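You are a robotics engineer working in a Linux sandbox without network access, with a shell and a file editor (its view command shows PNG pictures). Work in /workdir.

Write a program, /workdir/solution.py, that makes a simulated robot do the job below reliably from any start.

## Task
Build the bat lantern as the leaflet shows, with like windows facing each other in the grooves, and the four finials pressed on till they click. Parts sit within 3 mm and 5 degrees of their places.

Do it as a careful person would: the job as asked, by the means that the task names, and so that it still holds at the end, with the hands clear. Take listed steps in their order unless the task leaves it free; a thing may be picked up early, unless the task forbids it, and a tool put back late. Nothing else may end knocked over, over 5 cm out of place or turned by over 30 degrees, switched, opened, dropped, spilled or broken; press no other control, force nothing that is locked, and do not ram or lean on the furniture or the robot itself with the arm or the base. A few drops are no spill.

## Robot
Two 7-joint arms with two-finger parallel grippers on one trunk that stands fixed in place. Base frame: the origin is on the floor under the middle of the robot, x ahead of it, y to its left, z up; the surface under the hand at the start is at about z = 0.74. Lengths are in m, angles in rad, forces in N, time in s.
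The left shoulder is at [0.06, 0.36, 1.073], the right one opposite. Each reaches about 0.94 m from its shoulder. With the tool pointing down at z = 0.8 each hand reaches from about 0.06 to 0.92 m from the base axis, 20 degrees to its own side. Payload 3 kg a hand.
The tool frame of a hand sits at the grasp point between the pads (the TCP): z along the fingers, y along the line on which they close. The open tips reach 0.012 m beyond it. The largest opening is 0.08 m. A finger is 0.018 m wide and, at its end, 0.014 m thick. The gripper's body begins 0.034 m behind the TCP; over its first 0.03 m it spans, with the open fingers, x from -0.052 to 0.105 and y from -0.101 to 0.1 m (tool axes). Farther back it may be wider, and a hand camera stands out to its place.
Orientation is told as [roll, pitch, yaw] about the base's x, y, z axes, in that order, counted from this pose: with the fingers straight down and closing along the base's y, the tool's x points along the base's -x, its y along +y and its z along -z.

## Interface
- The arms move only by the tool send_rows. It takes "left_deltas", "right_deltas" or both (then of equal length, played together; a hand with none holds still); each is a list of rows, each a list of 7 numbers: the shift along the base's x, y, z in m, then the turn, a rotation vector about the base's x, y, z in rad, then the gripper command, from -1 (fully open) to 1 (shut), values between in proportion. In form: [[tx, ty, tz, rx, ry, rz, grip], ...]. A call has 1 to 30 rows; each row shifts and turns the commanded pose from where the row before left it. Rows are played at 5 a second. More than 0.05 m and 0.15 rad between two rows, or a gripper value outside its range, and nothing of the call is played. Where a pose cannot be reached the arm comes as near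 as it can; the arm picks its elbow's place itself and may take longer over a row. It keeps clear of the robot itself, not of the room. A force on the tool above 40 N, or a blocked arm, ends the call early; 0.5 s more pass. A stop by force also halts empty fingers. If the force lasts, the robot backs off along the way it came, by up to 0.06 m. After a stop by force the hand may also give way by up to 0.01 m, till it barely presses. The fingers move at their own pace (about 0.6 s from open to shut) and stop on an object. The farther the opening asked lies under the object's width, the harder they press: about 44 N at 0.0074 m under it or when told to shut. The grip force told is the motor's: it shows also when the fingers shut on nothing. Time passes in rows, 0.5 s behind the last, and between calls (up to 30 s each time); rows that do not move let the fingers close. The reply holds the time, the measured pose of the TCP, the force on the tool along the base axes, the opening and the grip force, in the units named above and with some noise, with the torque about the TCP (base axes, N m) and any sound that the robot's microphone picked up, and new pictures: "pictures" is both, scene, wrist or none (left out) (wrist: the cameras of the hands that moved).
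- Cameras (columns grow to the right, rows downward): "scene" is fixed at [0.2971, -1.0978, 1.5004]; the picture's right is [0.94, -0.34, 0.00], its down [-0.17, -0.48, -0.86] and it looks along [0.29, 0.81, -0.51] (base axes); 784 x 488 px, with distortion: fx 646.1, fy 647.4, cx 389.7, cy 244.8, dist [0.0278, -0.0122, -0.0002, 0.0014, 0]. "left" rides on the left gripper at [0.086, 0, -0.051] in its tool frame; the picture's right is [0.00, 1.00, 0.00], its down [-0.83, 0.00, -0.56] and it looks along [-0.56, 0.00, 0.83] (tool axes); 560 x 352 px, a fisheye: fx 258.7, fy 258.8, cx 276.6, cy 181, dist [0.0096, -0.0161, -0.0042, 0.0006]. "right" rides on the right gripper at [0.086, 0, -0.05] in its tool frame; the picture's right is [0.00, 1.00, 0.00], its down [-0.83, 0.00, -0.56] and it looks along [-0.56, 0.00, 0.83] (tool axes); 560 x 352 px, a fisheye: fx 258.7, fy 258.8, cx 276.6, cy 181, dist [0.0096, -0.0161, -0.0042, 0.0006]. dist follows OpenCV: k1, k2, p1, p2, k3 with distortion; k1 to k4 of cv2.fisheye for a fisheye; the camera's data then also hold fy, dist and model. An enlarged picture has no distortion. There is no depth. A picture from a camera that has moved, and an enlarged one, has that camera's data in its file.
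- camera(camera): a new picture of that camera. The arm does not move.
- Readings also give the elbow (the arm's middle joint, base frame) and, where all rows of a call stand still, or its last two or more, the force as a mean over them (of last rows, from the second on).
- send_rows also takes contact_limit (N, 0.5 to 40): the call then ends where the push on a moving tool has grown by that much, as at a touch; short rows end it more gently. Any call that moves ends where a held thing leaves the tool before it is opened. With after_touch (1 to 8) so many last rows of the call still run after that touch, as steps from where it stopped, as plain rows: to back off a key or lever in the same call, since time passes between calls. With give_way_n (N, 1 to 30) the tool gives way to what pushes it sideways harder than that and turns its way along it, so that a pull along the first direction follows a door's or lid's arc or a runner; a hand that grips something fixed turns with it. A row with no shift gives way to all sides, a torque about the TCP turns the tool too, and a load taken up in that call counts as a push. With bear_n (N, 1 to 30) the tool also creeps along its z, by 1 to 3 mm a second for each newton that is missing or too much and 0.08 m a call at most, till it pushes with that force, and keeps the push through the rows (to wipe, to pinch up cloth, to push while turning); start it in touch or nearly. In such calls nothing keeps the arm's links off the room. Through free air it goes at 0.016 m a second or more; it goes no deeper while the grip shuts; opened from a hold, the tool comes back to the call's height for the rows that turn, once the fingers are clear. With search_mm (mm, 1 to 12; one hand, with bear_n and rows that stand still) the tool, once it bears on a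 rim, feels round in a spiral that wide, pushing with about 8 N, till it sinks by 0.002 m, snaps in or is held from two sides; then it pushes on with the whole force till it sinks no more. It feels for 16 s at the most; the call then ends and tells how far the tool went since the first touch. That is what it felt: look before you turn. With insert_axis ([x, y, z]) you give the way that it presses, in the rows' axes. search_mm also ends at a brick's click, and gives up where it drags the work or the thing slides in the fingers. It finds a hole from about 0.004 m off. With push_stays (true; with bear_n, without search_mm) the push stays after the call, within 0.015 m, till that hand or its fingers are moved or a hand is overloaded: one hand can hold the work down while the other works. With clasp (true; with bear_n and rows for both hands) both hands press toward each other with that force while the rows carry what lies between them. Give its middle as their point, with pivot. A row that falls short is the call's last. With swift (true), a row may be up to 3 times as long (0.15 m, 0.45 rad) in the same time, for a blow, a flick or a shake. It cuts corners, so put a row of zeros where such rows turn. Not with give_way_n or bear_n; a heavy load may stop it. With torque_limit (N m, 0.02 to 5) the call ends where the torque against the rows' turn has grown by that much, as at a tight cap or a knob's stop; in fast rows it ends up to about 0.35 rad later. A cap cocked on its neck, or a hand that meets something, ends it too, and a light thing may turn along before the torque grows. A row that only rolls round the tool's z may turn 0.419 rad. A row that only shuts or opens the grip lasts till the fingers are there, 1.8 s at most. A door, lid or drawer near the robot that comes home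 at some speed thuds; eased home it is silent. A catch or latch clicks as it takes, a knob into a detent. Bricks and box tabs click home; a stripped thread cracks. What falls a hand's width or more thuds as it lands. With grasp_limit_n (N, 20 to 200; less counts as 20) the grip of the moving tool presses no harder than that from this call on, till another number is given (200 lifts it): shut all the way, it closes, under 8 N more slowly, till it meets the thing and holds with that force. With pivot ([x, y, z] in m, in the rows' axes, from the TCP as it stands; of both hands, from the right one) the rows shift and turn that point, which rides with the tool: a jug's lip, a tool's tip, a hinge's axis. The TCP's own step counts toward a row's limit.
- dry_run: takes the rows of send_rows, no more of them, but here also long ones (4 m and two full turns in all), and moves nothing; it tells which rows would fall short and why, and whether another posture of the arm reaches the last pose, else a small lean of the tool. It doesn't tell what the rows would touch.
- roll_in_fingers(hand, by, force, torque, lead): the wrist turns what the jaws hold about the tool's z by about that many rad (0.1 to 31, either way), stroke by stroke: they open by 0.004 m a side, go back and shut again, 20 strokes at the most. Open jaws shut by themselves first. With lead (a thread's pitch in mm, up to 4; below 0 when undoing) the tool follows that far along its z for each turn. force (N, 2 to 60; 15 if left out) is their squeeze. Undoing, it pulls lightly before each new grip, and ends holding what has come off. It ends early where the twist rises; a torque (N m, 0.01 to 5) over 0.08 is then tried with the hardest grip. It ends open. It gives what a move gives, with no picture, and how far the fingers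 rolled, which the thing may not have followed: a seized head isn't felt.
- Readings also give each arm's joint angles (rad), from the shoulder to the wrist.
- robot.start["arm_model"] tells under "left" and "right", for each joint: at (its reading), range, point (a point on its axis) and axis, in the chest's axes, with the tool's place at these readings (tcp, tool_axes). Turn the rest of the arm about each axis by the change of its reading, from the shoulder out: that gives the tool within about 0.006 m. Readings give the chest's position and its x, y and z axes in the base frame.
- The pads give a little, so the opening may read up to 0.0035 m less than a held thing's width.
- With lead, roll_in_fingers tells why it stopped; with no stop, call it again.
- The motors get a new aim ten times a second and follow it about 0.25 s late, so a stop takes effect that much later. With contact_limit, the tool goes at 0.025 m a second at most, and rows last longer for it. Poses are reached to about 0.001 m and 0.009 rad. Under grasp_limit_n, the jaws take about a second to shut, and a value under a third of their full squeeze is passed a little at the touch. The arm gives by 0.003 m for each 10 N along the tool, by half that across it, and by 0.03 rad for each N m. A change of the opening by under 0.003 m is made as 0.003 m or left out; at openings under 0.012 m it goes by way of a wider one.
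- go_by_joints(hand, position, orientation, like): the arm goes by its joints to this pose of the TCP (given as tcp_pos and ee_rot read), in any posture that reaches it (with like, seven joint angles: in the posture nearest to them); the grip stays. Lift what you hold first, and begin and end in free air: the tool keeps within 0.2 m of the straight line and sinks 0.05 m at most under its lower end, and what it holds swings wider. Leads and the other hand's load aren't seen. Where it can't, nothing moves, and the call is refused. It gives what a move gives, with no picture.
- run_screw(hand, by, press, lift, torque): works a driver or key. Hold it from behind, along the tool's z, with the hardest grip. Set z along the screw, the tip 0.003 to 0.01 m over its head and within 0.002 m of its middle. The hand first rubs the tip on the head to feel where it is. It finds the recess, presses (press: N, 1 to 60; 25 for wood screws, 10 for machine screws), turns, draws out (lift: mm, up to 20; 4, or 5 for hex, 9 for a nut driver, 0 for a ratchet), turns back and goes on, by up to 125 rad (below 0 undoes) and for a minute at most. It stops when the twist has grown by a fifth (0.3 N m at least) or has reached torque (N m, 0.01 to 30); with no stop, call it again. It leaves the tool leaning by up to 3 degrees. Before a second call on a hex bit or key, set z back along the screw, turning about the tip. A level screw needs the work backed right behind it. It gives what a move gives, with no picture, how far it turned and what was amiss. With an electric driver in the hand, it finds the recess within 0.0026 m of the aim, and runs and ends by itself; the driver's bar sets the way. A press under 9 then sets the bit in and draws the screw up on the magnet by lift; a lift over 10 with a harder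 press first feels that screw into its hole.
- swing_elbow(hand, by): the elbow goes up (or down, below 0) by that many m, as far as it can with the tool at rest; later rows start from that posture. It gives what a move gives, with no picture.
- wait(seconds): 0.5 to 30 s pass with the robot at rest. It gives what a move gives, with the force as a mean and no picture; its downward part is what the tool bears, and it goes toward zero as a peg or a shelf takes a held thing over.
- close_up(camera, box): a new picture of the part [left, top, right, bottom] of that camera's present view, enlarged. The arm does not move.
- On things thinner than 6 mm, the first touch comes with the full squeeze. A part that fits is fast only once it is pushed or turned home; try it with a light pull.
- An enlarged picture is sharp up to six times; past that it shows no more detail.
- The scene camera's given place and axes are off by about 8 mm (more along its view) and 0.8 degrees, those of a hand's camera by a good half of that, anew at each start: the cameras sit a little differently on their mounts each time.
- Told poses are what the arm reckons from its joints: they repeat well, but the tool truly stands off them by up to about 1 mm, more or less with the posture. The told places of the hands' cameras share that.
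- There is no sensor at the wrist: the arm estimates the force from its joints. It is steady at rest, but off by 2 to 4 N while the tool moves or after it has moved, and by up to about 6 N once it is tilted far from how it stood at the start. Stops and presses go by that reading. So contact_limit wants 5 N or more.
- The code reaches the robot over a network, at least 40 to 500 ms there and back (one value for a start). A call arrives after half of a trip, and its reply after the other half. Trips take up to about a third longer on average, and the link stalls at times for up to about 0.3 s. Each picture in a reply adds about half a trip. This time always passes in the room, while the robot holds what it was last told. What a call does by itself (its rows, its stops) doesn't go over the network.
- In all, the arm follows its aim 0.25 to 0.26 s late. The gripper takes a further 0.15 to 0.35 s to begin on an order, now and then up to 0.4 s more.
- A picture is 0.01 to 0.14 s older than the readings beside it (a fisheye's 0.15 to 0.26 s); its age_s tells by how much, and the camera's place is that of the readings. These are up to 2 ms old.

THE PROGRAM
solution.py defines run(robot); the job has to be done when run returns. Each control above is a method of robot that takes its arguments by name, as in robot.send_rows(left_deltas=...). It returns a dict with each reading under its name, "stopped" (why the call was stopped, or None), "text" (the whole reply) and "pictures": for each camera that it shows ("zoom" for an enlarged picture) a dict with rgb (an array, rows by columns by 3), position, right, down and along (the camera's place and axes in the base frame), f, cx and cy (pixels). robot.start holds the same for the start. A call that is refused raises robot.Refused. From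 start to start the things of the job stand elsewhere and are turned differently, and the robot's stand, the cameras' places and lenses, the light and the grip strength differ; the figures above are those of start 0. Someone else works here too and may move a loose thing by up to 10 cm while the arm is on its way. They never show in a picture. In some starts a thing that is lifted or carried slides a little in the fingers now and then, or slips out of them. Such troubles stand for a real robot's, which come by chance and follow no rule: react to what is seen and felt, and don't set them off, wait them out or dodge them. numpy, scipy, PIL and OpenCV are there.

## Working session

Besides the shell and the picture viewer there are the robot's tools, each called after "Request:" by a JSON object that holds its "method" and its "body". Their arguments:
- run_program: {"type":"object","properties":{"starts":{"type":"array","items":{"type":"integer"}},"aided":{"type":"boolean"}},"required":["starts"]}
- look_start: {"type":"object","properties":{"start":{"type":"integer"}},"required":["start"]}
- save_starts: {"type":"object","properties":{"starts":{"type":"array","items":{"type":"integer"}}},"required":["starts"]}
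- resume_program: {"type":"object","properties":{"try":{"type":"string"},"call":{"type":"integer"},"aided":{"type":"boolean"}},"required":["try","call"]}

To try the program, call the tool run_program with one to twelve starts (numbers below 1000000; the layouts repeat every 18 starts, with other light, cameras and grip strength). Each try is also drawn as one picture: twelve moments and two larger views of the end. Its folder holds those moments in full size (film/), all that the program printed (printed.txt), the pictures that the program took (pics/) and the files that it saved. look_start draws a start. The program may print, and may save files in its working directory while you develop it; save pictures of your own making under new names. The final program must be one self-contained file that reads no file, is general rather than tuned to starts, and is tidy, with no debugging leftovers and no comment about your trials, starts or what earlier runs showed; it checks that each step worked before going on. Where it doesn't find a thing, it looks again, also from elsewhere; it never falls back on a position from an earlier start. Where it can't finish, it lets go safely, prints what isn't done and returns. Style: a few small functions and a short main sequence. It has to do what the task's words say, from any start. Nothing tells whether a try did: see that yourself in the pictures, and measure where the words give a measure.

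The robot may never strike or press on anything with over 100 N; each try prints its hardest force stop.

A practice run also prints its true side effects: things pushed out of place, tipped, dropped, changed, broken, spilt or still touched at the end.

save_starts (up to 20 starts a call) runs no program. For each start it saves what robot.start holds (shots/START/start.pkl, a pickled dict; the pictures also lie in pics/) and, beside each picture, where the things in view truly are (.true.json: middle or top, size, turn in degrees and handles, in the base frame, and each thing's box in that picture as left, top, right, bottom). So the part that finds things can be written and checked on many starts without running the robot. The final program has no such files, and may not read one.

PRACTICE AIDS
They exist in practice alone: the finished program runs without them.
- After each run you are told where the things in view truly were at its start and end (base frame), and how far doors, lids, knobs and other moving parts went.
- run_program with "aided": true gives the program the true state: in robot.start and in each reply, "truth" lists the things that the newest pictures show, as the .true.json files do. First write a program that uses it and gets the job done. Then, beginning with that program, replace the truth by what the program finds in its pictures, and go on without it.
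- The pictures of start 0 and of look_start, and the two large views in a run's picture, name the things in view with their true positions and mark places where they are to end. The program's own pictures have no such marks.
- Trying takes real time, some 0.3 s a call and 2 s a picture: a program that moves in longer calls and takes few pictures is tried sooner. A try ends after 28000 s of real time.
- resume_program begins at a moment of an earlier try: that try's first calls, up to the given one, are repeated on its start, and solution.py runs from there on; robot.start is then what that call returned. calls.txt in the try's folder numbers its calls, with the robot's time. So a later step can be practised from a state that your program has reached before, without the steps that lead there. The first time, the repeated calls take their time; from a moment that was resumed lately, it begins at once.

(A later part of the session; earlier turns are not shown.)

Request:
{"method": "run_program", "body": {"starts": [3,8,10,11,12,14], "aided": true}}

```text
start 3: the program ran to its end; ended at 279 s after 181 calls; force stops 0; side effects: none; picture: runs/015_start3/film.png
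truly, at the start (base frame, m): lantern base middle [0.76, 0.07, 0.754], turned -90.0 degrees; pillar candle middle [0.871, 0.336, 0.775], turned 145.0 degrees; grooved post middle [0.75, 0.305, 0.804], turned -90.0 degrees; bat window middle [0.799, -0.08, 0.791], turned -90.0 degrees; grooved post middle [0.75, 0.235, 0.804], turned -90.0 degrees; bat window middle [0.869, -0.08, 0.791], turned -90.0 degrees; grooved post middle [0.825, 0.305, 0.804], turned -90.0 degrees; star window middle [0.799, -0.19, 0.791], turned -90.0 degrees; grooved post middle [0.825, 0.235, 0.804], turned -90.0 degrees; star window middle [0.869, -0.19, 0.791], turned -90.0 degrees; top frame middle [0.7, -0.08, 0.758], turned -90.0 degrees; lantern roof middle [0.803, -0.288, 0.771], turned -126.0 degrees; finial middle [0.817, 0.272, 0.753], turned 58.0 degrees; finial middle [0.61, 0.277, 0.747], turned 103.0 degrees; finial middle [0.642, 0.339, 0.753], turned 7.0 degrees; finial middle [0.772, 0.27, 0.753], turned 23.0 degrees
truly, at the end (base frame, m): lantern base middle [0.76, 0.07, 0.754], turned -90.0 degrees; pillar candle middle [0.87, 0.292, 0.761], turned 178.0 degrees; grooved post middle [0.75, 0.305, 0.804], turned -90.0 degrees; bat window middle [0.799, -0.08, 0.791], turned -90.0 degrees; grooved post middle [0.75, 0.235, 0.804], turned -90.0 degrees; bat window middle [0.87, -0.08, 0.791], turned -90.0 degrees; grooved post middle [0.825, 0.305, 0.804], turned -90.0 degrees; star window middle [0.799, -0.19, 0.791], turned -90.0 degrees; grooved post middle [0.825, 0.235, 0.804], turned -90.0 degrees; star window middle [0.87, -0.19, 0.791], turned -90.0 degrees; top frame middle [0.7, -0.08, 0.758], turned -90.0 degrees; lantern roof middle [0.803, -0.288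, 0.771], turned -126.0 degrees; finial middle [0.817, 0.274, 0.753], turned 63.0 degrees; finial middle [0.61, 0.277, 0.747], turned 103.0 degrees; finial middle [0.644, 0.339, 0.753], turned 10.0 degrees; finial middle [0.774, 0.271, 0.753], turned 20.0 degrees
there is no way to get at the candle
there is no way to get at the candle
there is no way to get at the candle
there is no way to get at the candle
there is no way to get at the candle
there is no way to get at the candle
Not done: candle, post, post, post, post, bat window, bat window, star window, star window, top frame, finial, finial, finial, finial, roof

start 8: the program ran to its end; ended at 3091 s after 979 calls; force stops 1, the hardest at 40 N; side effects: none; picture: runs/015_start8/film.png
truly, at the start (base frame, m): lantern base middle [0.634, 0.028, 0.754], turned -88.0 degrees; pillar candle middle [0.731, 0.085, 0.775], turned 73.0 degrees; grooved post middle [0.615, 0.262, 0.804], turned -88.0 degrees; bat window middle [0.679, -0.121, 0.791], turned -88.0 degrees; grooved post middle [0.618, 0.192, 0.804], turned -88.0 degrees; bat window middle [0.749, -0.118, 0.791], turned -88.0 degrees; grooved post middle [0.69, 0.265, 0.804], turned -88.0 degrees; star window middle [0.683, -0.23, 0.791], turned -88.0 degrees; grooved post middle [0.693, 0.195, 0.804], turned -88.0 degrees; star window middle [0.753, -0.228, 0.791], turned -88.0 degrees; top frame middle [0.58, -0.124, 0.758], turned -88.0 degrees; lantern roof middle [0.529, -0.263, 0.771], turned 163.0 degrees; finial middle [0.772, 0.277, 0.753], turned -28.0 degrees; finial middle [0.648, 0.149, 0.753], turned -3.0 degrees; finial middle [0.531, -0.049, 0.753], turned -26.0 degrees; finial middle [0.537, 0.307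, 0.753], turned 51.0 degrees
truly, at the end (base frame, m): lantern base middle [0.636, 0.029, 0.754], turned -88.0 degrees; pillar candle middle [0.636, 0.03, 0.785], turned 77.0 degrees; grooved post middle [0.597, -0.013, 0.811], turned 1.0 degrees; bat window middle [0.675, 0.031, 0.807], turned -88.0 degrees; grooved post middle [0.678, -0.009, 0.811], turned -85.0 degrees; bat window middle [0.62, 0.021, 0.799], turned -18.0 degrees; grooved post middle [0.594, 0.067, 0.811], turned 2.0 degrees; star window middle [0.683, -0.23, 0.791], turned -88.0 degrees; grooved post middle [0.674, 0.071, 0.811], turned -88.0 degrees; star window middle [0.753, -0.228, 0.791], turned -88.0 degrees; top frame middle [0.579, -0.124, 0.758], turned -88.0 degrees; lantern roof middle [0.528, -0.263, 0.771], turned 163.0 degrees; finial middle [0.773, 0.276, 0.753], turned -31.0 degrees; finial middle [0.649, 0.149, 0.753], turned -6.0 degrees; finial middle [0.503, -0.043, 0.753], turned -12.0 degrees; finial middle [0.538, 0.309, 0.753], turned 47.0 degrees
the candle has moved
the candle was let fall
the candle has moved
the candle has moved
the candle has moved
the candle has moved
the post has moved
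the post has moved
the post has moved
the post has moved
the post has moved
the post has moved
the post has moved
the post has moved
the post has moved
the post has moved
the post has moved
the post has moved
the post has moved
the post has moved
the post has moved
the post has moved
the post has moved
the post has moved
the post has moved
the post has moved
the post has moved
the post has moved
the post has moved
the post does not go in
the bat window is not where it was seen
the bat window has moved
the fingers met something beside the bat window
the bat window is not where it was seen
the bat window has moved
the bat window was let fall
the bat window is not where it was seen
the bat window has moved
the left arm did not arrive: None
the left arm did not arrive: None
the left arm did not arrive: None
the left arm did not arrive: None
Not done: bat window, star window, star window, top frame, finial, finial, finial, finial, roof

start 10: the program ran to its end; ended at 2923 s after 1205 calls; force stops 0; side effects: none; picture: runs/015_start10/film.png
truly, at the start (base frame, m): lantern base middle [0.66, -0.03, 0.754], turned -90.0 degrees; pillar candle middle [0.767, -0.003, 0.775], turned -21.0 degrees; grooved post middle [0.65, 0.205, 0.804], turned -90.0 degrees; bat window middle [0.699, -0.18, 0.791], turned -90.0 degrees; grooved post middle [0.65, 0.135, 0.804], turned -90.0 degrees; bat window middle [0.77, -0.18, 0.791], turned -90.0 degrees; grooved post middle [0.725, 0.205, 0.804], turned -90.0 degrees; star window middle [0.699, -0.29, 0.791], turned -90.0 degrees; grooved post middle [0.725, 0.135, 0.804], turned -90.0 degrees; star window middle [0.77, -0.29, 0.791], turned -90.0 degrees; top frame middle [0.6, -0.18, 0.758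], turned -90.0 degrees; lantern roof middle [0.556, -0.307, 0.771], turned 160.0 degrees; finial middle [0.504, 0.181, 0.747], turned 126.0 degrees; finial middle [0.668, 0.081, 0.753], turned 33.0 degrees; finial middle [0.762, 0.188, 0.753], turned -34.0 degrees; finial middle [0.579, -0.077, 0.753], turned 44.0 degrees
truly, at the end (base frame, m): lantern base middle [0.66, -0.03, 0.754], turned -90.0 degrees; pillar candle middle [0.659, -0.029, 0.785], turned -11.0 degrees; grooved post middle [0.62, -0.069, 0.811], turned -90.0 degrees; bat window middle [0.709, 0.046, 0.78], turned 16.0 degrees; grooved post middle [0.7, -0.07, 0.811], turned -90.0 degrees; bat window middle [0.7, -0.03, 0.807], turned -91.0 degrees; grooved post middle [0.62, 0.01, 0.811], turned 0.0 degrees; star window middle [0.7, -0.29, 0.791], turned -90.0 degrees; grooved post middle [0.7, 0.01, 0.811], turned -179.0 degrees; star window middle [0.77, -0.29, 0.791], turned -90.0 degrees; top frame middle [0.558, -0.18, 0.754], turned -91.0 degrees; lantern roof middle [0.556, -0.307, 0.771], turned 160.0 degrees; finial middle [0.504, 0.181, 0.747], turned 126.0 degrees; finial middle [0.668, 0.081, 0.753], turned 33.0 degrees; finial middle [0.762, 0.188, 0.753], turned -34.0 degrees; finial middle [0.48, 0.01, 0.747], turned -60.0 degrees
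the finial did not stay where it was put
the post was let fall
the post was let fall
the post was let fall
the bat window was let fall
the bat window did not stay where it was put
the bat window was let fall
the bat window did not stay where it was put
the bat window did not stay where it was put
the bat window did not stay where it was put
not found: bat window
not found: bat window
not found: bat window
not found: bat window
not found: bat window
not found: bat window
not found: bat window
Not done: bat window, star window, star window, top frame, finial, finial, finial, finial, roof

start 11: the program ran to its end; ended at 627 s after 384 calls; force stops 0; side effects: none; picture: runs/015_start11/film.png
truly, at the start (base frame, m): lantern base middle [0.731, -0.053, 0.754], turned -93.0 degrees; pillar candle middle [0.611, 0.089, 0.775], turned -84.0 degrees; grooved post middle [0.734, 0.182, 0.804], turned -93.0 degrees; bat window middle [0.761, -0.205, 0.791], turned -93.0 degrees; grooved post middle [0.73, 0.112, 0.804], turned -93.0 degrees; bat window middle [0.832, -0.209, 0.791], turned -93.0 degrees; grooved post middle [0.809, 0.178, 0.804], turned -93.0 degrees; star window middle [0.755, -0.315, 0.791], turned -93.0 degrees; grooved post middle [0.805, 0.108, 0.804], turned -93.0 degrees; star window middle [0.826, -0.319, 0.791], turned -93.0 degrees; top frame middle [0.663, -0.199, 0.758], turned -93.0 degrees; lantern roof middle [0.724, -0.43, 0.77], turned 42.0 degrees; finial middle [0.772, 0.026, 0.753], turned -34.0 degrees; finial middle [0.831, 0.285, 0.753], turned 1.0 degrees; finial middle [0.833, -0.01, 0.753], turned -69.0 degrees; finial middle [0.681, 0.232, 0.753], turned -63.0 degrees
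truly, at the end (base frame, m): lantern base middle [0.731, -0.053, 0.754], turned -93.0 degrees; pillar candle middle [0.731, -0.052, 0.785], turned -88.0 degrees; grooved post middle [0.689, -0.09, 0.811], turned -93.0 degrees; bat window middle [0.771, -0.055, 0.807], turned -93.0 degrees; grooved post middle [0.769, -0.095, 0.811], turned -92.0 degrees; bat window middle [0.745, -0.125, 0.781], turned -160.0 degrees; grooved post middle [0.693, -0.01, 0.811], turned 88.0 degrees; star window middle [0.756, -0.315, 0.791], turned -93.0 degrees; grooved post middle [0.773, -0.014, 0.811], turned -93.0 degrees; star window middle [0.826, -0.319, 0.791], turned -93.0 degrees; top frame middle [0.663, -0.199, 0.758], turned -93.0 degrees; lantern roof middle [0.724, -0.43, 0.77], turned 42.0 degrees; finial middle [0.774, 0.025, 0.753], turned -36.0 degrees; finial middle [0.833, 0.285, 0.753], turned -2.0 degrees; finial middle [0.572, -0.158, 0.747], turned -152.0 degrees; finial middle [0.682, 0.231, 0.753], turned -60.0 degrees
the finial has moved
the finial has moved
the finial was let fall
the candle was let fall
the finial has moved
the post was let fall
the bat window was let fall
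there is no way to get at the bat window
there is no way to get at the bat window
there is no way to get at the bat window
there is no way to get at the bat window
there is no way to get at the bat window
there is no way to get at the bat window
Not done: bat window, star window, star window, top frame, finial, finial, finial, finial, roof

start 12: the program ran to its end; ended at 1931 s after 860 calls; force stops 0; side effects: none; picture: runs/015_start12/film.png
truly, at the start (base frame, m): lantern base middle [0.671, -0.012, 0.754], turned -90.0 degrees; pillar candle middle [0.57, 0.145, 0.775], turned -144.0 degrees; grooved post middle [0.659, 0.222, 0.804], turned -90.0 degrees; bat window middle [0.71, -0.162, 0.791], turned -90.0 degrees; grooved post middle [0.66, 0.152, 0.804], turned -90.0 degrees; bat window middle [0.781, -0.162, 0.791], turned -90.0 degrees; grooved post middle [0.734, 0.223, 0.804], turned -90.0 degrees; star window middle [0.711, -0.272, 0.791], turned -90.0 degrees; grooved post middle [0.735, 0.153, 0.804], turned -90.0 degrees; star window middle [0.781, -0.272, 0.791], turned -90.0 degrees; top frame middle [0.611, -0.163, 0.758], turned -90.0 degrees; lantern roof middle [0.616, -0.377, 0.771], turned -139.0 degrees; finial middle [0.77, 0.03, 0.753], turned -56.0 degrees; finial middle [0.64, 0.277, 0.753], turned -42.0 degrees; finial middle [0.801, 0.092, 0.753], turned -41.0 degrees; finial middle [0.731, 0.07, 0.753], turned -53.0 degrees
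truly, at the end (base frame, m): lantern base middle [0.673, -0.014, 0.754], turned -90.0 degrees; pillar candle middle [0.674, -0.014, 0.785], turned -169.0 degrees; grooved post middle [0.633, -0.055, 0.811], turned -90.0 degrees; bat window middle [0.713, -0.014, 0.807], turned 90.0 degrees; grooved post middle [0.714, -0.055, 0.811], turned -89.0 degrees; bat window middle [0.633, -0.015, 0.807], turned 90.0 degrees; grooved post middle [0.633, 0.025, 0.811], turned -90.0 degrees; star window middle [0.673, 0.026, 0.807], turned -180.0 degrees; grooved post middle [0.713, 0.026, 0.811], turned -179.0 degrees; star window middle [0.674, -0.054, 0.807], turned -180.0 degrees; top frame middle [0.673, -0.015, 0.857], turned -90.0 degrees; lantern roof middle [0.617, -0.378, 0.771], turned -139.0 degrees; finial middle [0.714, -0.055, 0.871], turned 81.0 degrees; finial middle [0.633, 0.025, 0.871], turned -99.0 degrees; finial middle [0.845, 0.082, 0.753], turned 20.0 degrees; finial middle [0.713, 0.026, 0.871], turned -17.0 degrees
the candle was let fall
the post was let fall
the post was let fall
the bat window was let fall
there is no way to get at the bat window
there is no way to get at the bat window
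there is no way to get at the bat window
the bat window was let fall
the bat window is not between the fingers
the top frame has moved
the top frame is not where it was seen
the finial has moved
the finial is not between the fingers
there is no way to get at the finial
there is no way to get at the finial
there is no way to get at the finial
the finial was let fall
there is no way to get at the finial
there is no way to get at the finial
there is no way to get at the finial
Not done: finial, roof

start 14: the program ran to its end; ended at 1062 s after 565 calls; force stops 0; side effects: none; picture: runs/015_start14/film.png
truly, at the start (base frame, m): lantern base middle [0.645, -0.008, 0.754], turned -90.0 degrees; pillar candle middle [0.522, 0.317, 0.775], turned 59.0 degrees; grooved post middle [0.635, 0.227, 0.804], turned -90.0 degrees; bat window middle [0.683, -0.158, 0.791], turned -90.0 degrees; grooved post middle [0.635, 0.157, 0.804], turned -90.0 degrees; bat window middle [0.754, -0.158, 0.791], turned -90.0 degrees; grooved post middle [0.71, 0.227, 0.804], turned -90.0 degrees; star window middle [0.683, -0.268, 0.791], turned -90.0 degrees; grooved post middle [0.71, 0.157, 0.804], turned -90.0 degrees; star window middle [0.754, -0.268, 0.791], turned -90.0 degrees; top frame middle [0.584, -0.158, 0.758], turned -90.0 degrees; lantern roof middle [0.54, -0.285, 0.771], turned -125.0 degrees; finial middle [0.736, 0.191, 0.753], turned 60.0 degrees; finial middle [0.709, 0.088, 0.753], turned 1.0 degrees; finial middle [0.711, 0.322, 0.753], turned -23.0 degrees; finial middle [0.64, 0.098, 0.753], turned -38.0 degrees
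truly, at the end (base frame, m): lantern base middle [0.644, -0.002, 0.754], turned -89.0 degrees; pillar candle middle [0.643, -0.002, 0.785], turned 55.0 degrees; grooved post middle [0.604, -0.043, 0.811], turned 1.0 degrees; bat window middle [0.647, -0.081, 0.759], turned -142.0 degrees; grooved post middle [0.684, -0.041, 0.811], turned 1.0 degrees; bat window middle [0.652, -0.141, 0.759], turned -96.0 degrees; grooved post middle [0.603, 0.037, 0.811], turned 1.0 degrees; star window middle [0.684, -0.268, 0.791], turned -90.0 degrees; grooved post middle [0.683, 0.038, 0.811], turned -179.0 degrees; star window middle [0.754, -0.268, 0.791], turned -90.0 degrees; top frame middle [0.55, -0.159, 0.754], turned -89.0 degrees; lantern roof middle [0.54, -0.285, 0.771], turned -125.0 degrees; finial middle [0.737, 0.193, 0.753], turned 68.0 degrees; finial middle [0.711, 0.088, 0.753], turned -2.0 degrees; finial middle [0.713, 0.321, 0.753], turned -26.0 degrees; finial middle [0.587, 0.081, 0.753], turned 109.0 degrees
the finial is not where it was seen
the post was let fall
the post was let fall
the post was let fall
the bat window was let fall
there is no way to get at the bat window
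the bat window was let fall
there is no way to get at the bat window
there is no way to get at the bat window
there is no way to get at the bat window
Not done: bat window, bat window, star window, star window, top frame, finial, finial, finial, finial, roof
```

```bash
cd /workdir; grep END runs/015_start*/log.txt; head -60 runs/015_start8/log.txt | cut -c1-230
```

```text
runs/015_start10/log.txt:2923.1 END real 2146 s cpu 902
runs/015_start11/log.txt: 626.6 END real 454 s cpu 129
runs/015_start12/log.txt:1930.7 END real 1500 s cpu 544
runs/015_start14/log.txt:1062.1 END real 887 s cpu 330
runs/015_start3/log.txt: 278.9 END real 198 s cpu 71
runs/015_start8/log.txt:3090.7 END real 2469 s cpu 1157
   0.0 advance =========== base #0 try 1 call 0
   7.4 search ['base']
  13.4    rest3#1 BASE sh 0.99 (0.99/846) moved [0.0, 0.0, 0.0] [0.0, 0.0, 0.0] at [629.3, 20.4, 754.0] rpy[-0.4, 0.2, 2.0] TRUTH d[-4.7, -7.6, 8.0] yaw -88.0 tilt 0
  17.7    fit#2 OPEN_PADS sh 0.62 (0.50/161 0.75/161) moved [4.05, -1.79, 2.52] [-0.48, 0.86, 1.17] at [563.6, 169.6, 1033.3] rpy[-179.5, -12.6, -179.0] 
  21.9    fit#3 BASE sh 1.00 (1.00/738) moved [-2.35, 4.35, 2.92] [0.65, -0.32, -0.79] at [627.0, 24.7, 748.9] rpy[0.6, -0.3, 1.2] TRUTH d[-7.1, -3.4, 2.9] yaw -88.0 tilt 0
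  26.9    fit#4 BASE sh 0.99 (0.99/738) moved [2.15, 12.65, 3.09] [-0.17, 0.23, 0.06] at [627.9, 34.0, 750.9] rpy[-0.2, 0.2, 0.3] TRUTH d[-6.1, 6.0, 4.9] yaw -88.0 tilt 0
  32.1    fit#5 BASE sh 0.99 (0.99/738) moved [-0.18, -6.13, 0.38] [0.6, -0.23, 0.06] at [628.7, 23.0, 750.3] rpy[0.6, -0.2, 1.5] TRUTH d[-5.3, -5.1, 4.3] yaw -88.0 tilt 0
  32.1   -> calibrate mount [2.1, -5.4, 1.9] rpy[-0.7, 0.3, 0.9] base [629.0, 26.6, 750.1] rpy[0.0, 0.0, 1.2]TRUTH d[-5.0, -1.4, 4.1] yaw -88.0 tilt 0
  39.4    fit#6 OPEN_PADS sh 0.93 (0.95/161 0.92/161) moved [-0.1, 2.79, 4.1] [-0.13, -0.16, 0.17] at [393.4, -311.3, 1097.4] rpy[-179.6, 32.1, -129.7] 
  45.9    fit#7 BASE sh 1.00 (1.00/738) moved [4.2, 2.38, -4.34] [0.11, 0.09, 1.19] at [633.2, 29.0, 745.8] rpy[0.1, 0.1, 2.3] TRUTH d[-0.8, 1.0, -0.2] yaw -88.0 tilt 0
  51.2    fit#8 BASE sh 0.99 (0.99/738) moved [-2.11, -0.25, -0.83] [0.24, 0.19, -0.0] at [631.5, 28.1, 746.0] rpy[0.2, 0.2, 2.2] TRUTH d[-2.4, 0.1, 0.0] yaw -88.0 tilt 0
  58.2       play r {} err [1.16, 1.68, -0.92] [-0.11, 0.03, 0.02] z 895.7 F [0.5, -1.0, 0.0] w 0.08 
  58.2    fit#9 BASE sh 0.99 (0.99/738) moved [0.45, 0.78, -0.33] [-0.15, 0.05, -0.01] at [633.1, 28.2, 746.0] rpy[-0.2, 0.1, 1.9] TRUTH d[-0.9, 0.2, 0.0] yaw -88.0 tilt 0
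  58.2   -> calibrate mount [-0.7, -4.7, -0.3] rpy[-0.0, -0.4, 0.4] base [632.9, 27.7, 746.3] rpy[0.0, 0.0, 1.9]TRUTH d[-1.1, -0.3, 0.3] yaw -88.0 tilt 0
  75.4    fit#10 BOARD sh 0.56 (0.52/1697 0.60/1724) moved [-4.9, -0.85, -0.1] [-0.02, -0.01, -0.71] at [628.0, 26.9, 746.2] rpy[-0.0, -0.0, 1.2] 
  75.4    fit#11 BOARD sh 0.58 (0.68/1697 0.49/1723) moved [0.31, -0.73, -0.41] [-0.01, 0.03, -0.08] at [633.2, 27.0, 745.8] rpy[-0.0, 0.0, 1.9] 
  75.4    fit#12 BOARD sh 0.59 (0.69/1697 0.49/1723) moved [0.38, -0.55, -0.43] [-0.01, 0.02, -0.12] at [633.3, 27.2, 745.8] rpy[-0.0, 0.0, 1.8] 
  75.4    fit#13 BOARD sh 0.56 (0.52/1697 0.61/1723) moved [-5.03, -0.89, -0.05] [-0.02, -0.01, -0.75] at [627.8, 26.9, 746.2] rpy[-0.0, -0.0, 1.2] 
  75.4 search ['candle', 'roof']
  80.6    nof#14 LANTERN sh 0.99 (0.99/846) moved [1.3, 0.34, 0.1] [0.02, 0.02, -0.03] at [634.2, 28.1, 746.4] rpy[0.0, 0.0, 1.9] TRUTH d[0.2, 0.1, 0.4] yaw -88.0 tilt 0
  80.6    rest13#15 CANDLE sh 0.83 (0.82/228 0.84/216) moved [0.0, 0.0, 0.0] [0.0, 0.0, 0.0] at [725.1, 78.4, 750.5] rpy[0.4, 0.4, 11.1] TRUTH d[-5.7, -6.7, 5.0] yaw 73.0 tilt 0
  95.0    nof#16 LANTERN sh 0.99 (0.99/846) moved [-3.67, 2.38, 1.58] [-0.0, -0.07, -0.35] at [629.2, 30.1, 747.8] rpy[-0.0, -0.1, 1.6] TRUTH d[-4.8, 2.1, 1.8] yaw -88.0 tilt 0
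  95.0    rest3#17 ROOF sh 0.73 (0.71/533 0.76/477) moved [0.0, 0.0, 0.0] [0.0, 0.0, 0.0] at [528.1, -263.9, 745.1] rpy[-0.0, 0.2, 72.5] TRUTH d[-0.9, -0.9, -0.4] yaw 163.0 tilt 0
  95.0 search ['finial', 'finial', 'finial', 'finial']
 103.2    nof#18 LANTERN sh 0.98 (0.97/846) moved [-3.99, 2.91, 2.16] [0.01, -0.12, -0.47] at [628.9, 30.7, 748.4] rpy[0.0, -0.1, 1.5] TRUTH d[-5.1, 2.7, 2.4] yaw -88.0 tilt 0
 103.2    rest13#19 FINIAL sh 0.91 (0.88/182 0.94/85) moved [0.0, 0.0, 0.0] [0.0, 0.0, 0.0] at [649.3, 159.0, 752.5] rpy[2.7, 86.7, -96.0] TRUTH d[-0.4, -0.9, 0.1] yaw -3.0 tilt 90
 103.2    nof#20 LANTERN sh 0.99 (0.99/846) moved [-3.92, 2.64, 1.9] [0.01, -0.11, -0.44] at [628.9, 30.4, 748.2] rpy[0.0, -0.1, 1.5] TRUTH d[-5.1, 2.4, 2.2] yaw -88.0 tilt 0
 103.2    rest13#21 FINIAL sh 0.80 (0.88/168 0.78/245) moved [0.0, 0.0, 0.0] [0.0, 0.0, 0.0] at [535.3, -38.9, 751.8] rpy[73.9, 80.3, -43.7] TRUTH d[-0.8, 0.4, -0.7] yaw -26.0 tilt 90
 119.5    nof#22 LANTERN sh 0.99 (0.99/846) moved [1.34, -0.08, -0.01] [0.01, 0.01, -0.06] at [634.2, 27.7, 746.2] rpy[0.0, 0.0, 1.9] TRUTH d[0.2, -0.3, 0.2] yaw -88.0 tilt 0
 119.5    rest13#23 FINIAL sh 0.68 (0.83/158 0.39/172) moved [0.0, 0.0, 0.0] [0.0, 0.0, 0.0] at [527.4, 313.5, 754.0] rpy[54.6, 80.1, 9.2] TRUTH d[-2.0, -1.4, 2.1] yaw 51.0 tilt 90
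 119.5    nof#24 LANTERN sh 0.99 (0.99/846) moved [1.76, 0.45, -0.51] [0.01, 0.02, -0.05] at [634.6, 28.2, 745.7] rpy[0.0, 0.0, 1.9] TRUTH d[0.6, 0.2, -0.3] yaw -88.0 tilt 0
 119.5    rest13#25 FINIAL sh 0.65 (0.91/136 0.38/127) moved [0.0, 0.0, 0.0] [0.0, 0.0, 0.0] at [528.4, -44.4, 752.6] rpy[-67.1, 86.8, 172.0] TRUTH d[-8.3, -4.8, -0.1] yaw -26.0 tilt 90
 119.5   -> advance SEATED
 119.5 advance =========== candle #1 try 1 call 58
 119.5   -> plan_for candle w30 left -18/0>-28/0 seat cost 2.2 goal [633.0, 28.0, 756.0]
 133.9    nof#26 CANDLE sh 0.86 (0.87/228) moved [-1.42, 5.57, -1.0] [-0.16, -1.31, 1.74] at [723.7, 84.0, 749.5] rpy[-0.0, -0.9, 12.9] TRUTH d[-7.8, -1.1, 4.0] yaw 73.0 tilt 0
 133.9 PRINT the candle has moved
 140.2 advance =========== candle #1 try 2 call 63
 140.2   -> plan_for candle w30 left -47/0>-28/0 seat cost 2.2 goal [633.0, 28.0, 756.0]
 146.5    nof#27 CANDLE sh 0.85 (0.85/228) moved [0.21, 3.49, 0.16] [-0.5, -0.06, 0.45] at [723.9, 87.5, 749.7] rpy[-0.5, -0.8, 13.3] TRUTH d[-7.6, 2.7, 4.1] yaw 73.0 tilt 0
 153.6       play l {'contact_limit': 7} err [0.36, 0.03, 0.15] [-0.21, -0.27, -0.12] z 783.3 F [-0.3, 0.7, 0.7] w 0.04 
 158.5   -> pick w 0.0286
 161.6 DROPPED candle [688.0, 64.8, 789.9] rpy[0.3, -0.1, -40.2] frac 0.48
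 161.6 PRINT the candle was let fall
 167.2 advance =========== candle #1 try 3 call 75
 167.2 search ['candle']
 172.9    nof#28 LANTERN sh 0.99 (0.99/846) moved [1.17, 0.13, 0.02] [0.02, 0.02, -0.04] at [634.0, 27.9, 746.3] rpy[0.0, 0.0, 1.9] TRUTH d[0.0, -0.1, 0.3] yaw -88.0 tilt 0
 172.9    rest1#29 CANDLE sh 0.35 (0.32/236 0.38/217) moved [0.0, 0.0, 0.0] [0.0, 0.0, 0.0] at [698.9, 55.7, 764.9] rpy[-6.4, -1.5, -33.7] TRUTH d[-36.9, -2.1, 33.3] yaw 92.0 tilt 90
 172.9    nof#30 LANTERN sh 0.99 (0.99/846) moved [1.16, 0.15, 0.08] [0.02, 0.02, -0.04] at [634.0, 27.9, 746.3] rpy[0.0, 0.0, 1.9] TRUTH d[0.0, -0.1, 0.3] yaw -88.0 tilt 0
 172.9    rest13#31 CANDLE sh 0.73 (0.78/242 0.66/240) moved [0.0, 0.0, 0.0] [0.0, 0.0, 0.0] at [703.2, 55.7, 763.1] rpy[-45.5, 86.3, -44.3] TRUTH d[-4.4, -4.6, 3.4] yaw 92.0 tilt 90
 190.1    nof#32 CANDLE sh 0.55 (0.75/244 0.31/198) moved [-1.45, 1.31, 2.66] [0.83, -0.2, 0.12] at [702.9, 56.9, 763.5] rpy[-32.7, 86.7, -31.4] TRUTH d[-4.6, -3.4, 3.9] yaw 92.0 tilt 90
 190.1 advance =========== candle #1 try 4 call 90
 190.1   -> plan_for candle w30 left 1/-3>0/0 aside cost 22.1 goal [414.0, 21.0, 755.0]
 199.7    nof#33 CANDLE sh 0.61 (0.61/228) moved [-3.55, -0.34, 1.47] [2.66, 0.01, 0.83] at [700.3, 56.6, 762.3] rpy[16.6, 87.0, 18.6] TRUTH d[-7.3, -3.4, 2.7] yaw 92.0 tilt 90
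 206.9       play l {'contact_limit': 7} err [0.39, -0.02, -0.0] [0.06, 0.01, -0.01] z 765.8 F [0.5, 1.2, 1.5] w 0.04 
 211.9   -> pick w 0.0285
 215.5    nof#34 LANTERN sh 0.99 (0.99/846) moved [1.35, -0.02, -0.21] [0.01, 0.01, -0.06] at [634.2, 27.7, 746.0] rpy[0.0, 0.0, 1.9] TRUTH d[0.2, -0.3, 0.0] yaw -88.0 tilt 0
 215.5    nof#35 CANDLE sh 0.39 (0.22/185 0.65/115) moved [4.51, -0.22, 2.47] [-0.18, 0.81, -0.22] at [418.5, 22.0, 787.2] rpy[-162.7, 89.4, -162.9] TRUTH d[-2.0, -0.1, 3.9] yaw 91.0 tilt 92
 221.6       play l {'contact_limit': 7} err [0.11, -0.78, 8.98] [0.22, 0.01, -0.04] z 760.2 F [0.0, -0.2, 2.7] w 0.0285 stopped in row 6 touchan
 227.0    nof#36 CANDLE sh 0.73 (0.73/224) moved [-5.22, -3.32, 2.63] [1.62, -0.53, -0.52] at [408.6, 17.8, 757.5] rpy[72.0, 88.3, 71.4] TRUTH d[-6.9, -3.4, 2.7] yaw 90.0 tilt 90
```

View /workdir/runs/015_start8/f002.jpg

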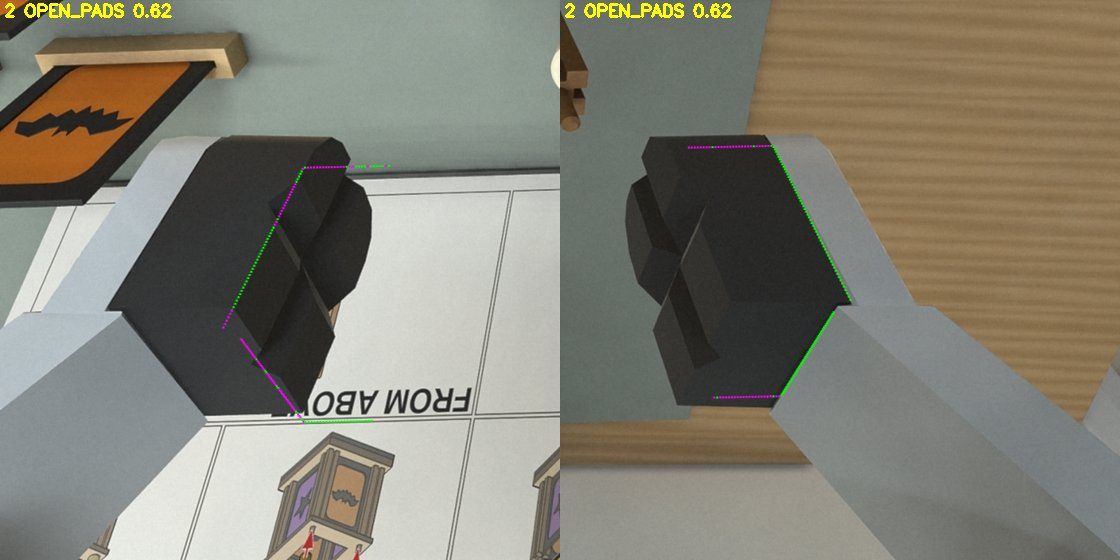

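```bash
cd /workdir; grep -h "OPEN_PADS\|calibrate" runs/01[2345]_start*/log.txt | cut -c1-150 | sed 's/ at .*//; s/base .*TRUTH/ T/' | paste - - | sed 's/  */ /g' | cut -c1-230 | head -44; ls runs/015_start8/pics | head -12
```

```text
 14.7 fit#2 OPEN_PADS sh 0.94 n161 moved [-0.47, -1.7, -2.46] [0.41, 0.34, 0.57]	 28.5 -> calibrate mount [2.7, 0.8, -1.8] rpy[-0.4, -0.5, 0.3] T d[-1.5, 0.5, 0.1] yaw -90.0 tilt 
 34.7 fit#6 OPEN_PADS sh 0.90 n161 moved [3.85, 4.93, 4.87] [-0.12, 0.64, 0.17]	 49.8 -> calibrate mount [-2.4, -7.9, 1.5] rpy[-0.5, -0.4, 0.2] T d[-0.4, -0.3, 0.2] yaw -90.0 ti
 13.9 fit#2 OPEN_PADS sh 0.96 n161 moved [-1.0, 4.39, -3.65] [-0.23, -0.3, 0.32]	 27.1 -> calibrate mount [-4.3, 2.8, -3.2] rpy[0.3, 0.1, 0.4] T d[-0.0, -0.0, 0.5] yaw -90.0 tilt
 33.3 fit#6 OPEN_PADS sh 0.93 n161 moved [0.79, -4.59, -3.78] [-0.45, 0.13, -0.48]	 47.2 -> calibrate mount [4.0, 2.3, -2.5] rpy[-0.3, 0.4, -0.1] T d[-0.9, -0.2, -0.4] yaw -90.0 ti
 13.5 fit#2 OPEN_PADS sh 0.95 n161 moved [-2.98, 1.7, -1.03] [0.25, 0.45, -0.06]	 25.5 -> calibrate mount [-1.9, 2.5, 0.5] rpy[-0.4, -0.0, -0.2] T d[-0.3, -0.2, 0.3] yaw -90.0 tilt
 31.2 fit#6 OPEN_PADS sh 0.97 n161 moved [4.34, -5.25, -3.37] [-0.32, 0.06, 0.24]	 45.0 -> calibrate mount [6.6, -0.4, -3.9] rpy[-0.3, 0.1, 0.3] T d[0.0, -0.0, 0.1] yaw -90.0 tilt 0
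 13.2 fit#2 OPEN_PADS sh 0.97 n161 moved [-1.0, -2.44, 5.85] [-0.2, 0.09, 0.43]	 25.1 -> calibrate mount [2.5, -1.2, 5.7] rpy[0.1, 0.1, 0.4] T d[-0.3, -0.2, 0.3] yaw -87.0 tilt 0
 30.6 fit#6 OPEN_PADS sh 0.95 n161 moved [-3.29, 0.03, 1.36] [-0.03, 0.68, -0.08]	 46.2 -> calibrate mount [-0.6, 0.8, 3.2] rpy[-0.6, -0.3, -0.1] T d[-0.7, -1.4, -0.8] yaw -87.0 ti
 16.8 fit#2 OPEN_PADS sh 0.95 (0.92/161 0.99/161) moved [-0.47, -1.7, -2.46] [0.42, 0.35, 0.57]	 30.7 -> calibrate mount [2.6, 0.8, -1.8] rpy[-0.4, -0.4, 0.3] T d[-1.4, 0.4, -0.0] yaw -90.0 tilt
 37.6 fit#6 OPEN_PADS sh 0.88 (0.90/161 0.84/161) moved [-1.28, 3.57, 6.93] [-0.49, 0.41, 0.27]	 53.0 -> calibrate mount [-2.3, -7.9, 1.5] rpy[-0.5, -0.5, 0.2] T d[-0.4, -0.1, 0.3] yaw -90.0 ti
 16.3 fit#2 OPEN_PADS sh 0.95 (0.92/161 0.97/161) moved [-1.06, 4.38, -3.63] [-0.2, -0.29, 0.28]	 29.4 -> calibrate mount [-4.4, 2.8, -3.2] rpy[0.3, 0.1, 0.3] T d[0.0, 0.0, 0.4] yaw -90.0 tilt 0
 36.2 fit#6 OPEN_PADS sh 0.94 (0.96/161 0.92/161) moved [4.32, -1.94, -3.66] [-0.25, 0.15, -0.67]	 52.9 -> calibrate mount [4.0, 2.3, -2.5] rpy[-0.3, 0.4, -0.1] T d[-0.8, -0.3, -0.4] yaw -90.0 ti
 15.7 fit#2 OPEN_PADS sh 0.95 (0.91/161 0.99/161) moved [-2.99, 1.69, -1.01] [0.26, 0.44, -0.04]	 27.6 -> calibrate mount [-1.9, 2.5, 0.5] rpy[-0.4, -0.0, -0.2] T d[-0.3, -0.4, 0.3] yaw -90.0 tilt
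 33.8 fit#6 OPEN_PADS sh 0.89 (0.84/161 0.92/161) moved [7.29, -1.38, -1.67] [-0.15, -0.27, 0.06]	 47.9 -> calibrate mount [6.6, -0.3, -3.8] rpy[-0.3, 0.1, 0.3] T d[0.0, 0.1, 0.0] yaw -90.0 tilt 0
 15.4 fit#2 OPEN_PADS sh 0.96 (0.95/161 0.97/161) moved [-0.97, -2.44, 5.85] [-0.19, 0.08, 0.45]	 27.1 -> calibrate mount [2.5, -1.2, 5.7] rpy[0.1, 0.1, 0.4] T d[-0.5, -0.3, 0.1] yaw -87.0 tilt 0
 33.3 fit#6 OPEN_PADS sh 0.95 (0.98/161 0.93/161) moved [-3.06, -1.79, -0.48] [-0.38, 0.63, -0.04]	 47.0 -> calibrate mount [-0.7, 0.8, 3.2] rpy[-0.6, -0.3, -0.1] T d[-0.9, -1.2, -0.8] yaw -87.0 ti
 16.9 fit#2 OPEN_PADS sh 0.95 (0.92/161 0.99/161) moved [-0.46, -1.69, -2.47] [0.41, 0.35, 0.57]	 30.9 -> calibrate mount [2.7, 0.8, -1.8] rpy[-0.4, -0.5, 0.3] T d[-1.6, 0.5, 0.0] yaw -90.0 tilt
 37.8 fit#6 OPEN_PADS sh 0.89 (0.90/161 0.86/161) moved [-1.31, 3.57, 6.92] [-0.49, 0.42, 0.27]	 53.1 -> calibrate mount [-2.2, -7.9, 1.5] rpy[-0.5, -0.5, 0.2] T d[-0.4, -0.3, 0.3] yaw -90.0 ti
 16.4 fit#2 OPEN_PADS sh 0.95 (0.92/161 0.99/161) moved [6.34, 6.82, -7.15] [0.43, -0.07, 0.44]	 29.5 -> calibrate mount [-6.0, -3.2, -8.9] rpy[-0.1, -0.4, 0.2] T d[0.2, 0.3, 0.0] yaw -97.0 til
 36.3 fit#6 OPEN_PADS sh 0.93 (0.95/161 0.89/161) moved [-1.0, -0.58, -4.46] [-0.09, 0.08, 0.08]	 50.6 -> calibrate mount [0.4, 4.4, -0.7] rpy[-0.1, -0.4, 0.1] T d[0.3, -1.1, -0.1] yaw -97.0 til
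 14.8 fit#2 OPEN_PADS sh 0.91 (0.81/161 0.99/161) moved [0.27, 4.49, 3.08] [0.41, -0.12, 0.21]	 25.3 -> calibrate mount [-4.4, -1.1, 2.6] rpy[0.2, -0.2, -0.1] T d[-1.5, -0.8, -0.3] yaw -90.0 ti
 31.0 fit#6 OPEN_PADS sh 0.89 (0.84/161 0.93/161) moved [-2.2, -7.0, 1.71] [-0.55, -0.26, 0.24]	 base = arm.calibrate(base, self.things())
 File "solution.py", line 640, in calibrate	 14.9 fit#2 OPEN_PADS sh 0.95 (0.92/161 0.98/161) moved [-1.21, -2.87, 1.92] [0.05, -0.14, 0.08]
 26.3 -> calibrate mount [2.8, 0.8, 2.1] rpy[0.3, 0.0, 0.0] T d[-0.1, 0.8, -0.0] yaw -90.0 tilt 0	 32.5 fit#6 OPEN_PADS sh 0.92 (0.95/161 0.88/161) moved [6.17, -1.32, 6.21] [-0.05, -0.15, -0.21]
 45.1 -> calibrate mount [5.6, -6.8, -0.0] rpy[-0.0, 0.1, 0.1] T d[0.0, -0.0, -0.0] yaw -90.0 til	 15.9 fit#2 OPEN_PADS sh 0.95 (0.92/161 0.99/161) moved [-2.99, 1.68, -1.04] [0.25, 0.43, -0.05]
 27.8 -> calibrate mount [-1.9, 2.5, 0.5] rpy[-0.4, -0.0, -0.2] T d[-0.3, -0.2, 0.3] yaw -90.0 tilt	 34.0 fit#6 OPEN_PADS sh 0.92 (0.93/161 0.91/161) moved [7.26, -1.23, -1.65] [-0.38, -0.12, -0.16]
 48.1 -> calibrate mount [6.6, -0.3, -3.8] rpy[-0.3, 0.1, 0.3] T d[-0.1, 0.1, 0.2] yaw -90.0 tilt 0	 15.4 fit#2 OPEN_PADS sh 0.97 (0.96/161 0.97/161) moved [-0.97, -2.46, 5.84] [-0.19, 0.08, 0.44]
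 27.2 -> calibrate mount [2.6, -1.2, 5.7] rpy[0.1, 0.1, 0.4] T d[-0.5, -0.3, 0.2] yaw -87.0 tilt 0	 33.5 fit#6 OPEN_PADS sh 0.95 (0.98/161 0.93/161) moved [-3.06, -1.8, -0.46] [-0.39, 0.63, -0.05]
 49.3 -> calibrate mount [-0.6, 0.8, 3.3] rpy[-0.6, -0.4, -0.1] T d[-0.8, -1.3, -0.9] yaw -87.0 ti	 15.8 fit#2 OPEN_PADS sh 0.90 (0.81/161 0.99/161) moved [2.64, 0.04, -3.95] [0.11, 0.2, 0.35]
 27.8 -> calibrate mount [0.1, -1.3, -4.4] rpy[-0.2, -0.0, 0.2] T d[-0.6, -0.0, 0.2] yaw -90.0 til	 34.0 fit#6 OPEN_PADS sh 0.94 (0.96/161 0.91/161) moved [1.81, 3.63, -3.79] [0.06, 0.1, -0.64]
 50.0 -> calibrate mount [-1.4, 1.9, -5.2] rpy[0.0, 0.2, -0.2] T d[-1.4, -0.1, -0.6] yaw -90.0 ti	 14.3 fit#2 OPEN_PADS sh 0.94 (0.91/161 0.98/161) moved [1.58, -3.68, -3.93] [-0.34, 0.01, -0.19]
 25.2 -> calibrate mount [2.8, 0.2, -4.3] rpy[0.1, 0.5, -0.1] T d[-0.6, -0.8, 0.9] yaw -93.0 tilt	 30.8 fit#6 OPEN_PADS sh 0.88 (0.82/161 0.94/161) moved [2.17, 2.29, 1.44] [0.03, 0.17, 0.47]
 42.4 -> calibrate mount [1.0, -2.8, -2.1] rpy[-0.2, -0.5, 0.0] T d[0.0, 0.3, -0.1] yaw -93.0 til	 16.0 fit#2 OPEN_PADS sh 0.88 (0.77/161 0.98/161) moved [1.84, 2.37, 2.51] [-0.03, -0.24, 0.68]
 28.1 -> calibrate mount [-2.0, -2.4, 1.5] rpy[0.2, -0.0, 0.5] T d[-1.3, 0.1, -0.2] yaw -90.0 tilt	 34.4 fit#6 OPEN_PADS sh 0.69 (0.54/161 0.85/161) moved [5.58, 7.57, 0.24] [0.82, -0.3, -0.39]
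 48.4 -> calibrate mount [-2.1, -3.7, -8.6] rpy[0.1, 0.6, -0.5] T d[-0.4, -0.3, 0.9] yaw -90.0 til	 16.0 fit#2 OPEN_PADS sh 0.92 (0.86/161 0.98/161) moved [4.07, -2.28, -3.97] [-0.05, 0.31, 0.11]
 27.7 -> calibrate mount [1.9, -2.9, -4.8] rpy[-0.4, 0.2, 0.0] T d[-0.7, -0.2, 0.8] yaw -90.0 tilt	 33.9 fit#6 OPEN_PADS sh 0.69 (0.46/161 0.92/161) moved [-5.36, -6.6, 4.0] [0.21, 0.06, 0.06]
 49.8 -> calibrate mount [0.1, -0.1, 9.4] rpy[0.1, -0.1, -0.2] T d[-0.3, 0.3, 0.5] yaw -90.0 tilt 	 14.6 fit#2 OPEN_PADS sh 0.88 (0.78/161 0.99/161) moved [0.32, 4.46, 3.09] [0.44, -0.18, 0.29]
 25.0 -> calibrate mount [-4.4, -1.2, 2.6] rpy[0.2, -0.1, -0.0] T d[-1.5, -0.7, -0.5] yaw -90.0 ti	 30.6 fit#6 OPEN_PADS sh 0.89 (0.85/161 0.94/161) moved [-2.2, -7.01, 1.71] [-0.55, -0.27, 0.23]
 43.9 -> calibrate mount [3.1, 0.5, 7.2] rpy[-0.5, 0.1, 0.6] T d[-0.8, 0.0, -0.3] yaw -90.0 tilt 0	 17.7 fit#2 OPEN_PADS sh 0.62 (0.50/161 0.75/161) moved [4.05, -1.79, 2.52] [-0.48, 0.86, 1.17]
 32.1 -> calibrate mount [2.1, -5.4, 1.9] rpy[-0.7, 0.3, 0.9] T d[-5.0, -1.4, 4.1] yaw -88.0 tilt 0	 39.4 fit#6 OPEN_PADS sh 0.93 (0.95/161 0.92/161) moved [-0.1, 2.79, 4.1] [-0.13, -0.16, 0.17]
 58.2 -> calibrate mount [-0.7, -4.7, -0.3] rpy[-0.0, -0.4, 0.4] T d[-1.1, -0.3, 0.3] yaw -88.0 til	
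000_left.json
000_left.png
000_right.json
000_right.png
000_scene.json
000_scene.png
007_left.json
007_left.png
008_zoom.json
008_zoom.png
010_zoom.json
010_zoom.png
```

```bash
cd /workdir; ls; ls dev src runs | head -120; wc -l src/*.py; cat dev/mk.sh; cat /tmp/cfg.py
```

```text
dev
pics
runs
shots
solution.py
src
start0
dev:
M0.pkl
drop.py
e1.py
e2.py
e3.py
e4.py
e5.py
e6.py
e7.py
e8.py
ed.py
lib0.py
logx.py
mk.sh
mont.py
old
p1.py
p2.py
p3.py
resume.py
t1.py
t10.py
t11.py
t2.py
t3.py
t4.py
t5.py
t6.py
t7.py
t8.py
t9.py
vis.py

runs:
002_start0
003_start0
004_start0
005_start0
006_start0
007_start0
007_start1
007_start13
007_start16
007_start5
007_start6
007_start9
008_start0
009_start0
010_start0
010_start1
010_start5
010_start6
011_start0
012_start0
012_start1
012_start5
012_start7
013_start0
013_start1
013_start5
013_start7
014_start0
014_start2
014_start3
014_start4
014_start5
014_start7
015_start10
015_start11
015_start12
015_start14
015_start3
015_start8

src:
a_geo.py
b_shapes.py
c_see.py
d_arm.py
e_plan.py
f_job.py
  171 src/a_geo.py
  108 src/b_shapes.py
  212 src/c_see.py
  187 src/d_arm.py
  115 src/e_plan.py
  454 src/f_job.py
 1247 total
#!/bin/bash
# mk.sh [suffix files]
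cd /workdir; cat src/[a-f]_*.py "$@" > solution.py; python3 -c "import ast;ast.parse(open('solution.py').read())"; wc -l solution.py
_DROP_SEED = 1
_DROP = {'candle': 0.5, 'post': 0.35, 'bat window': 0.5, 'star window': 0.5, 'top frame': 0.7, 'finial': 0.25, 'roof': 0.7}
_bear = Arm.bear
def _weak(self, force, **o):
    if force == 24 and _DR['rnd'].uniform() < 0.5: return L('SKIPPED in-grip press')
    return _bear(self, force, **o)
Arm.bear = _weak
```

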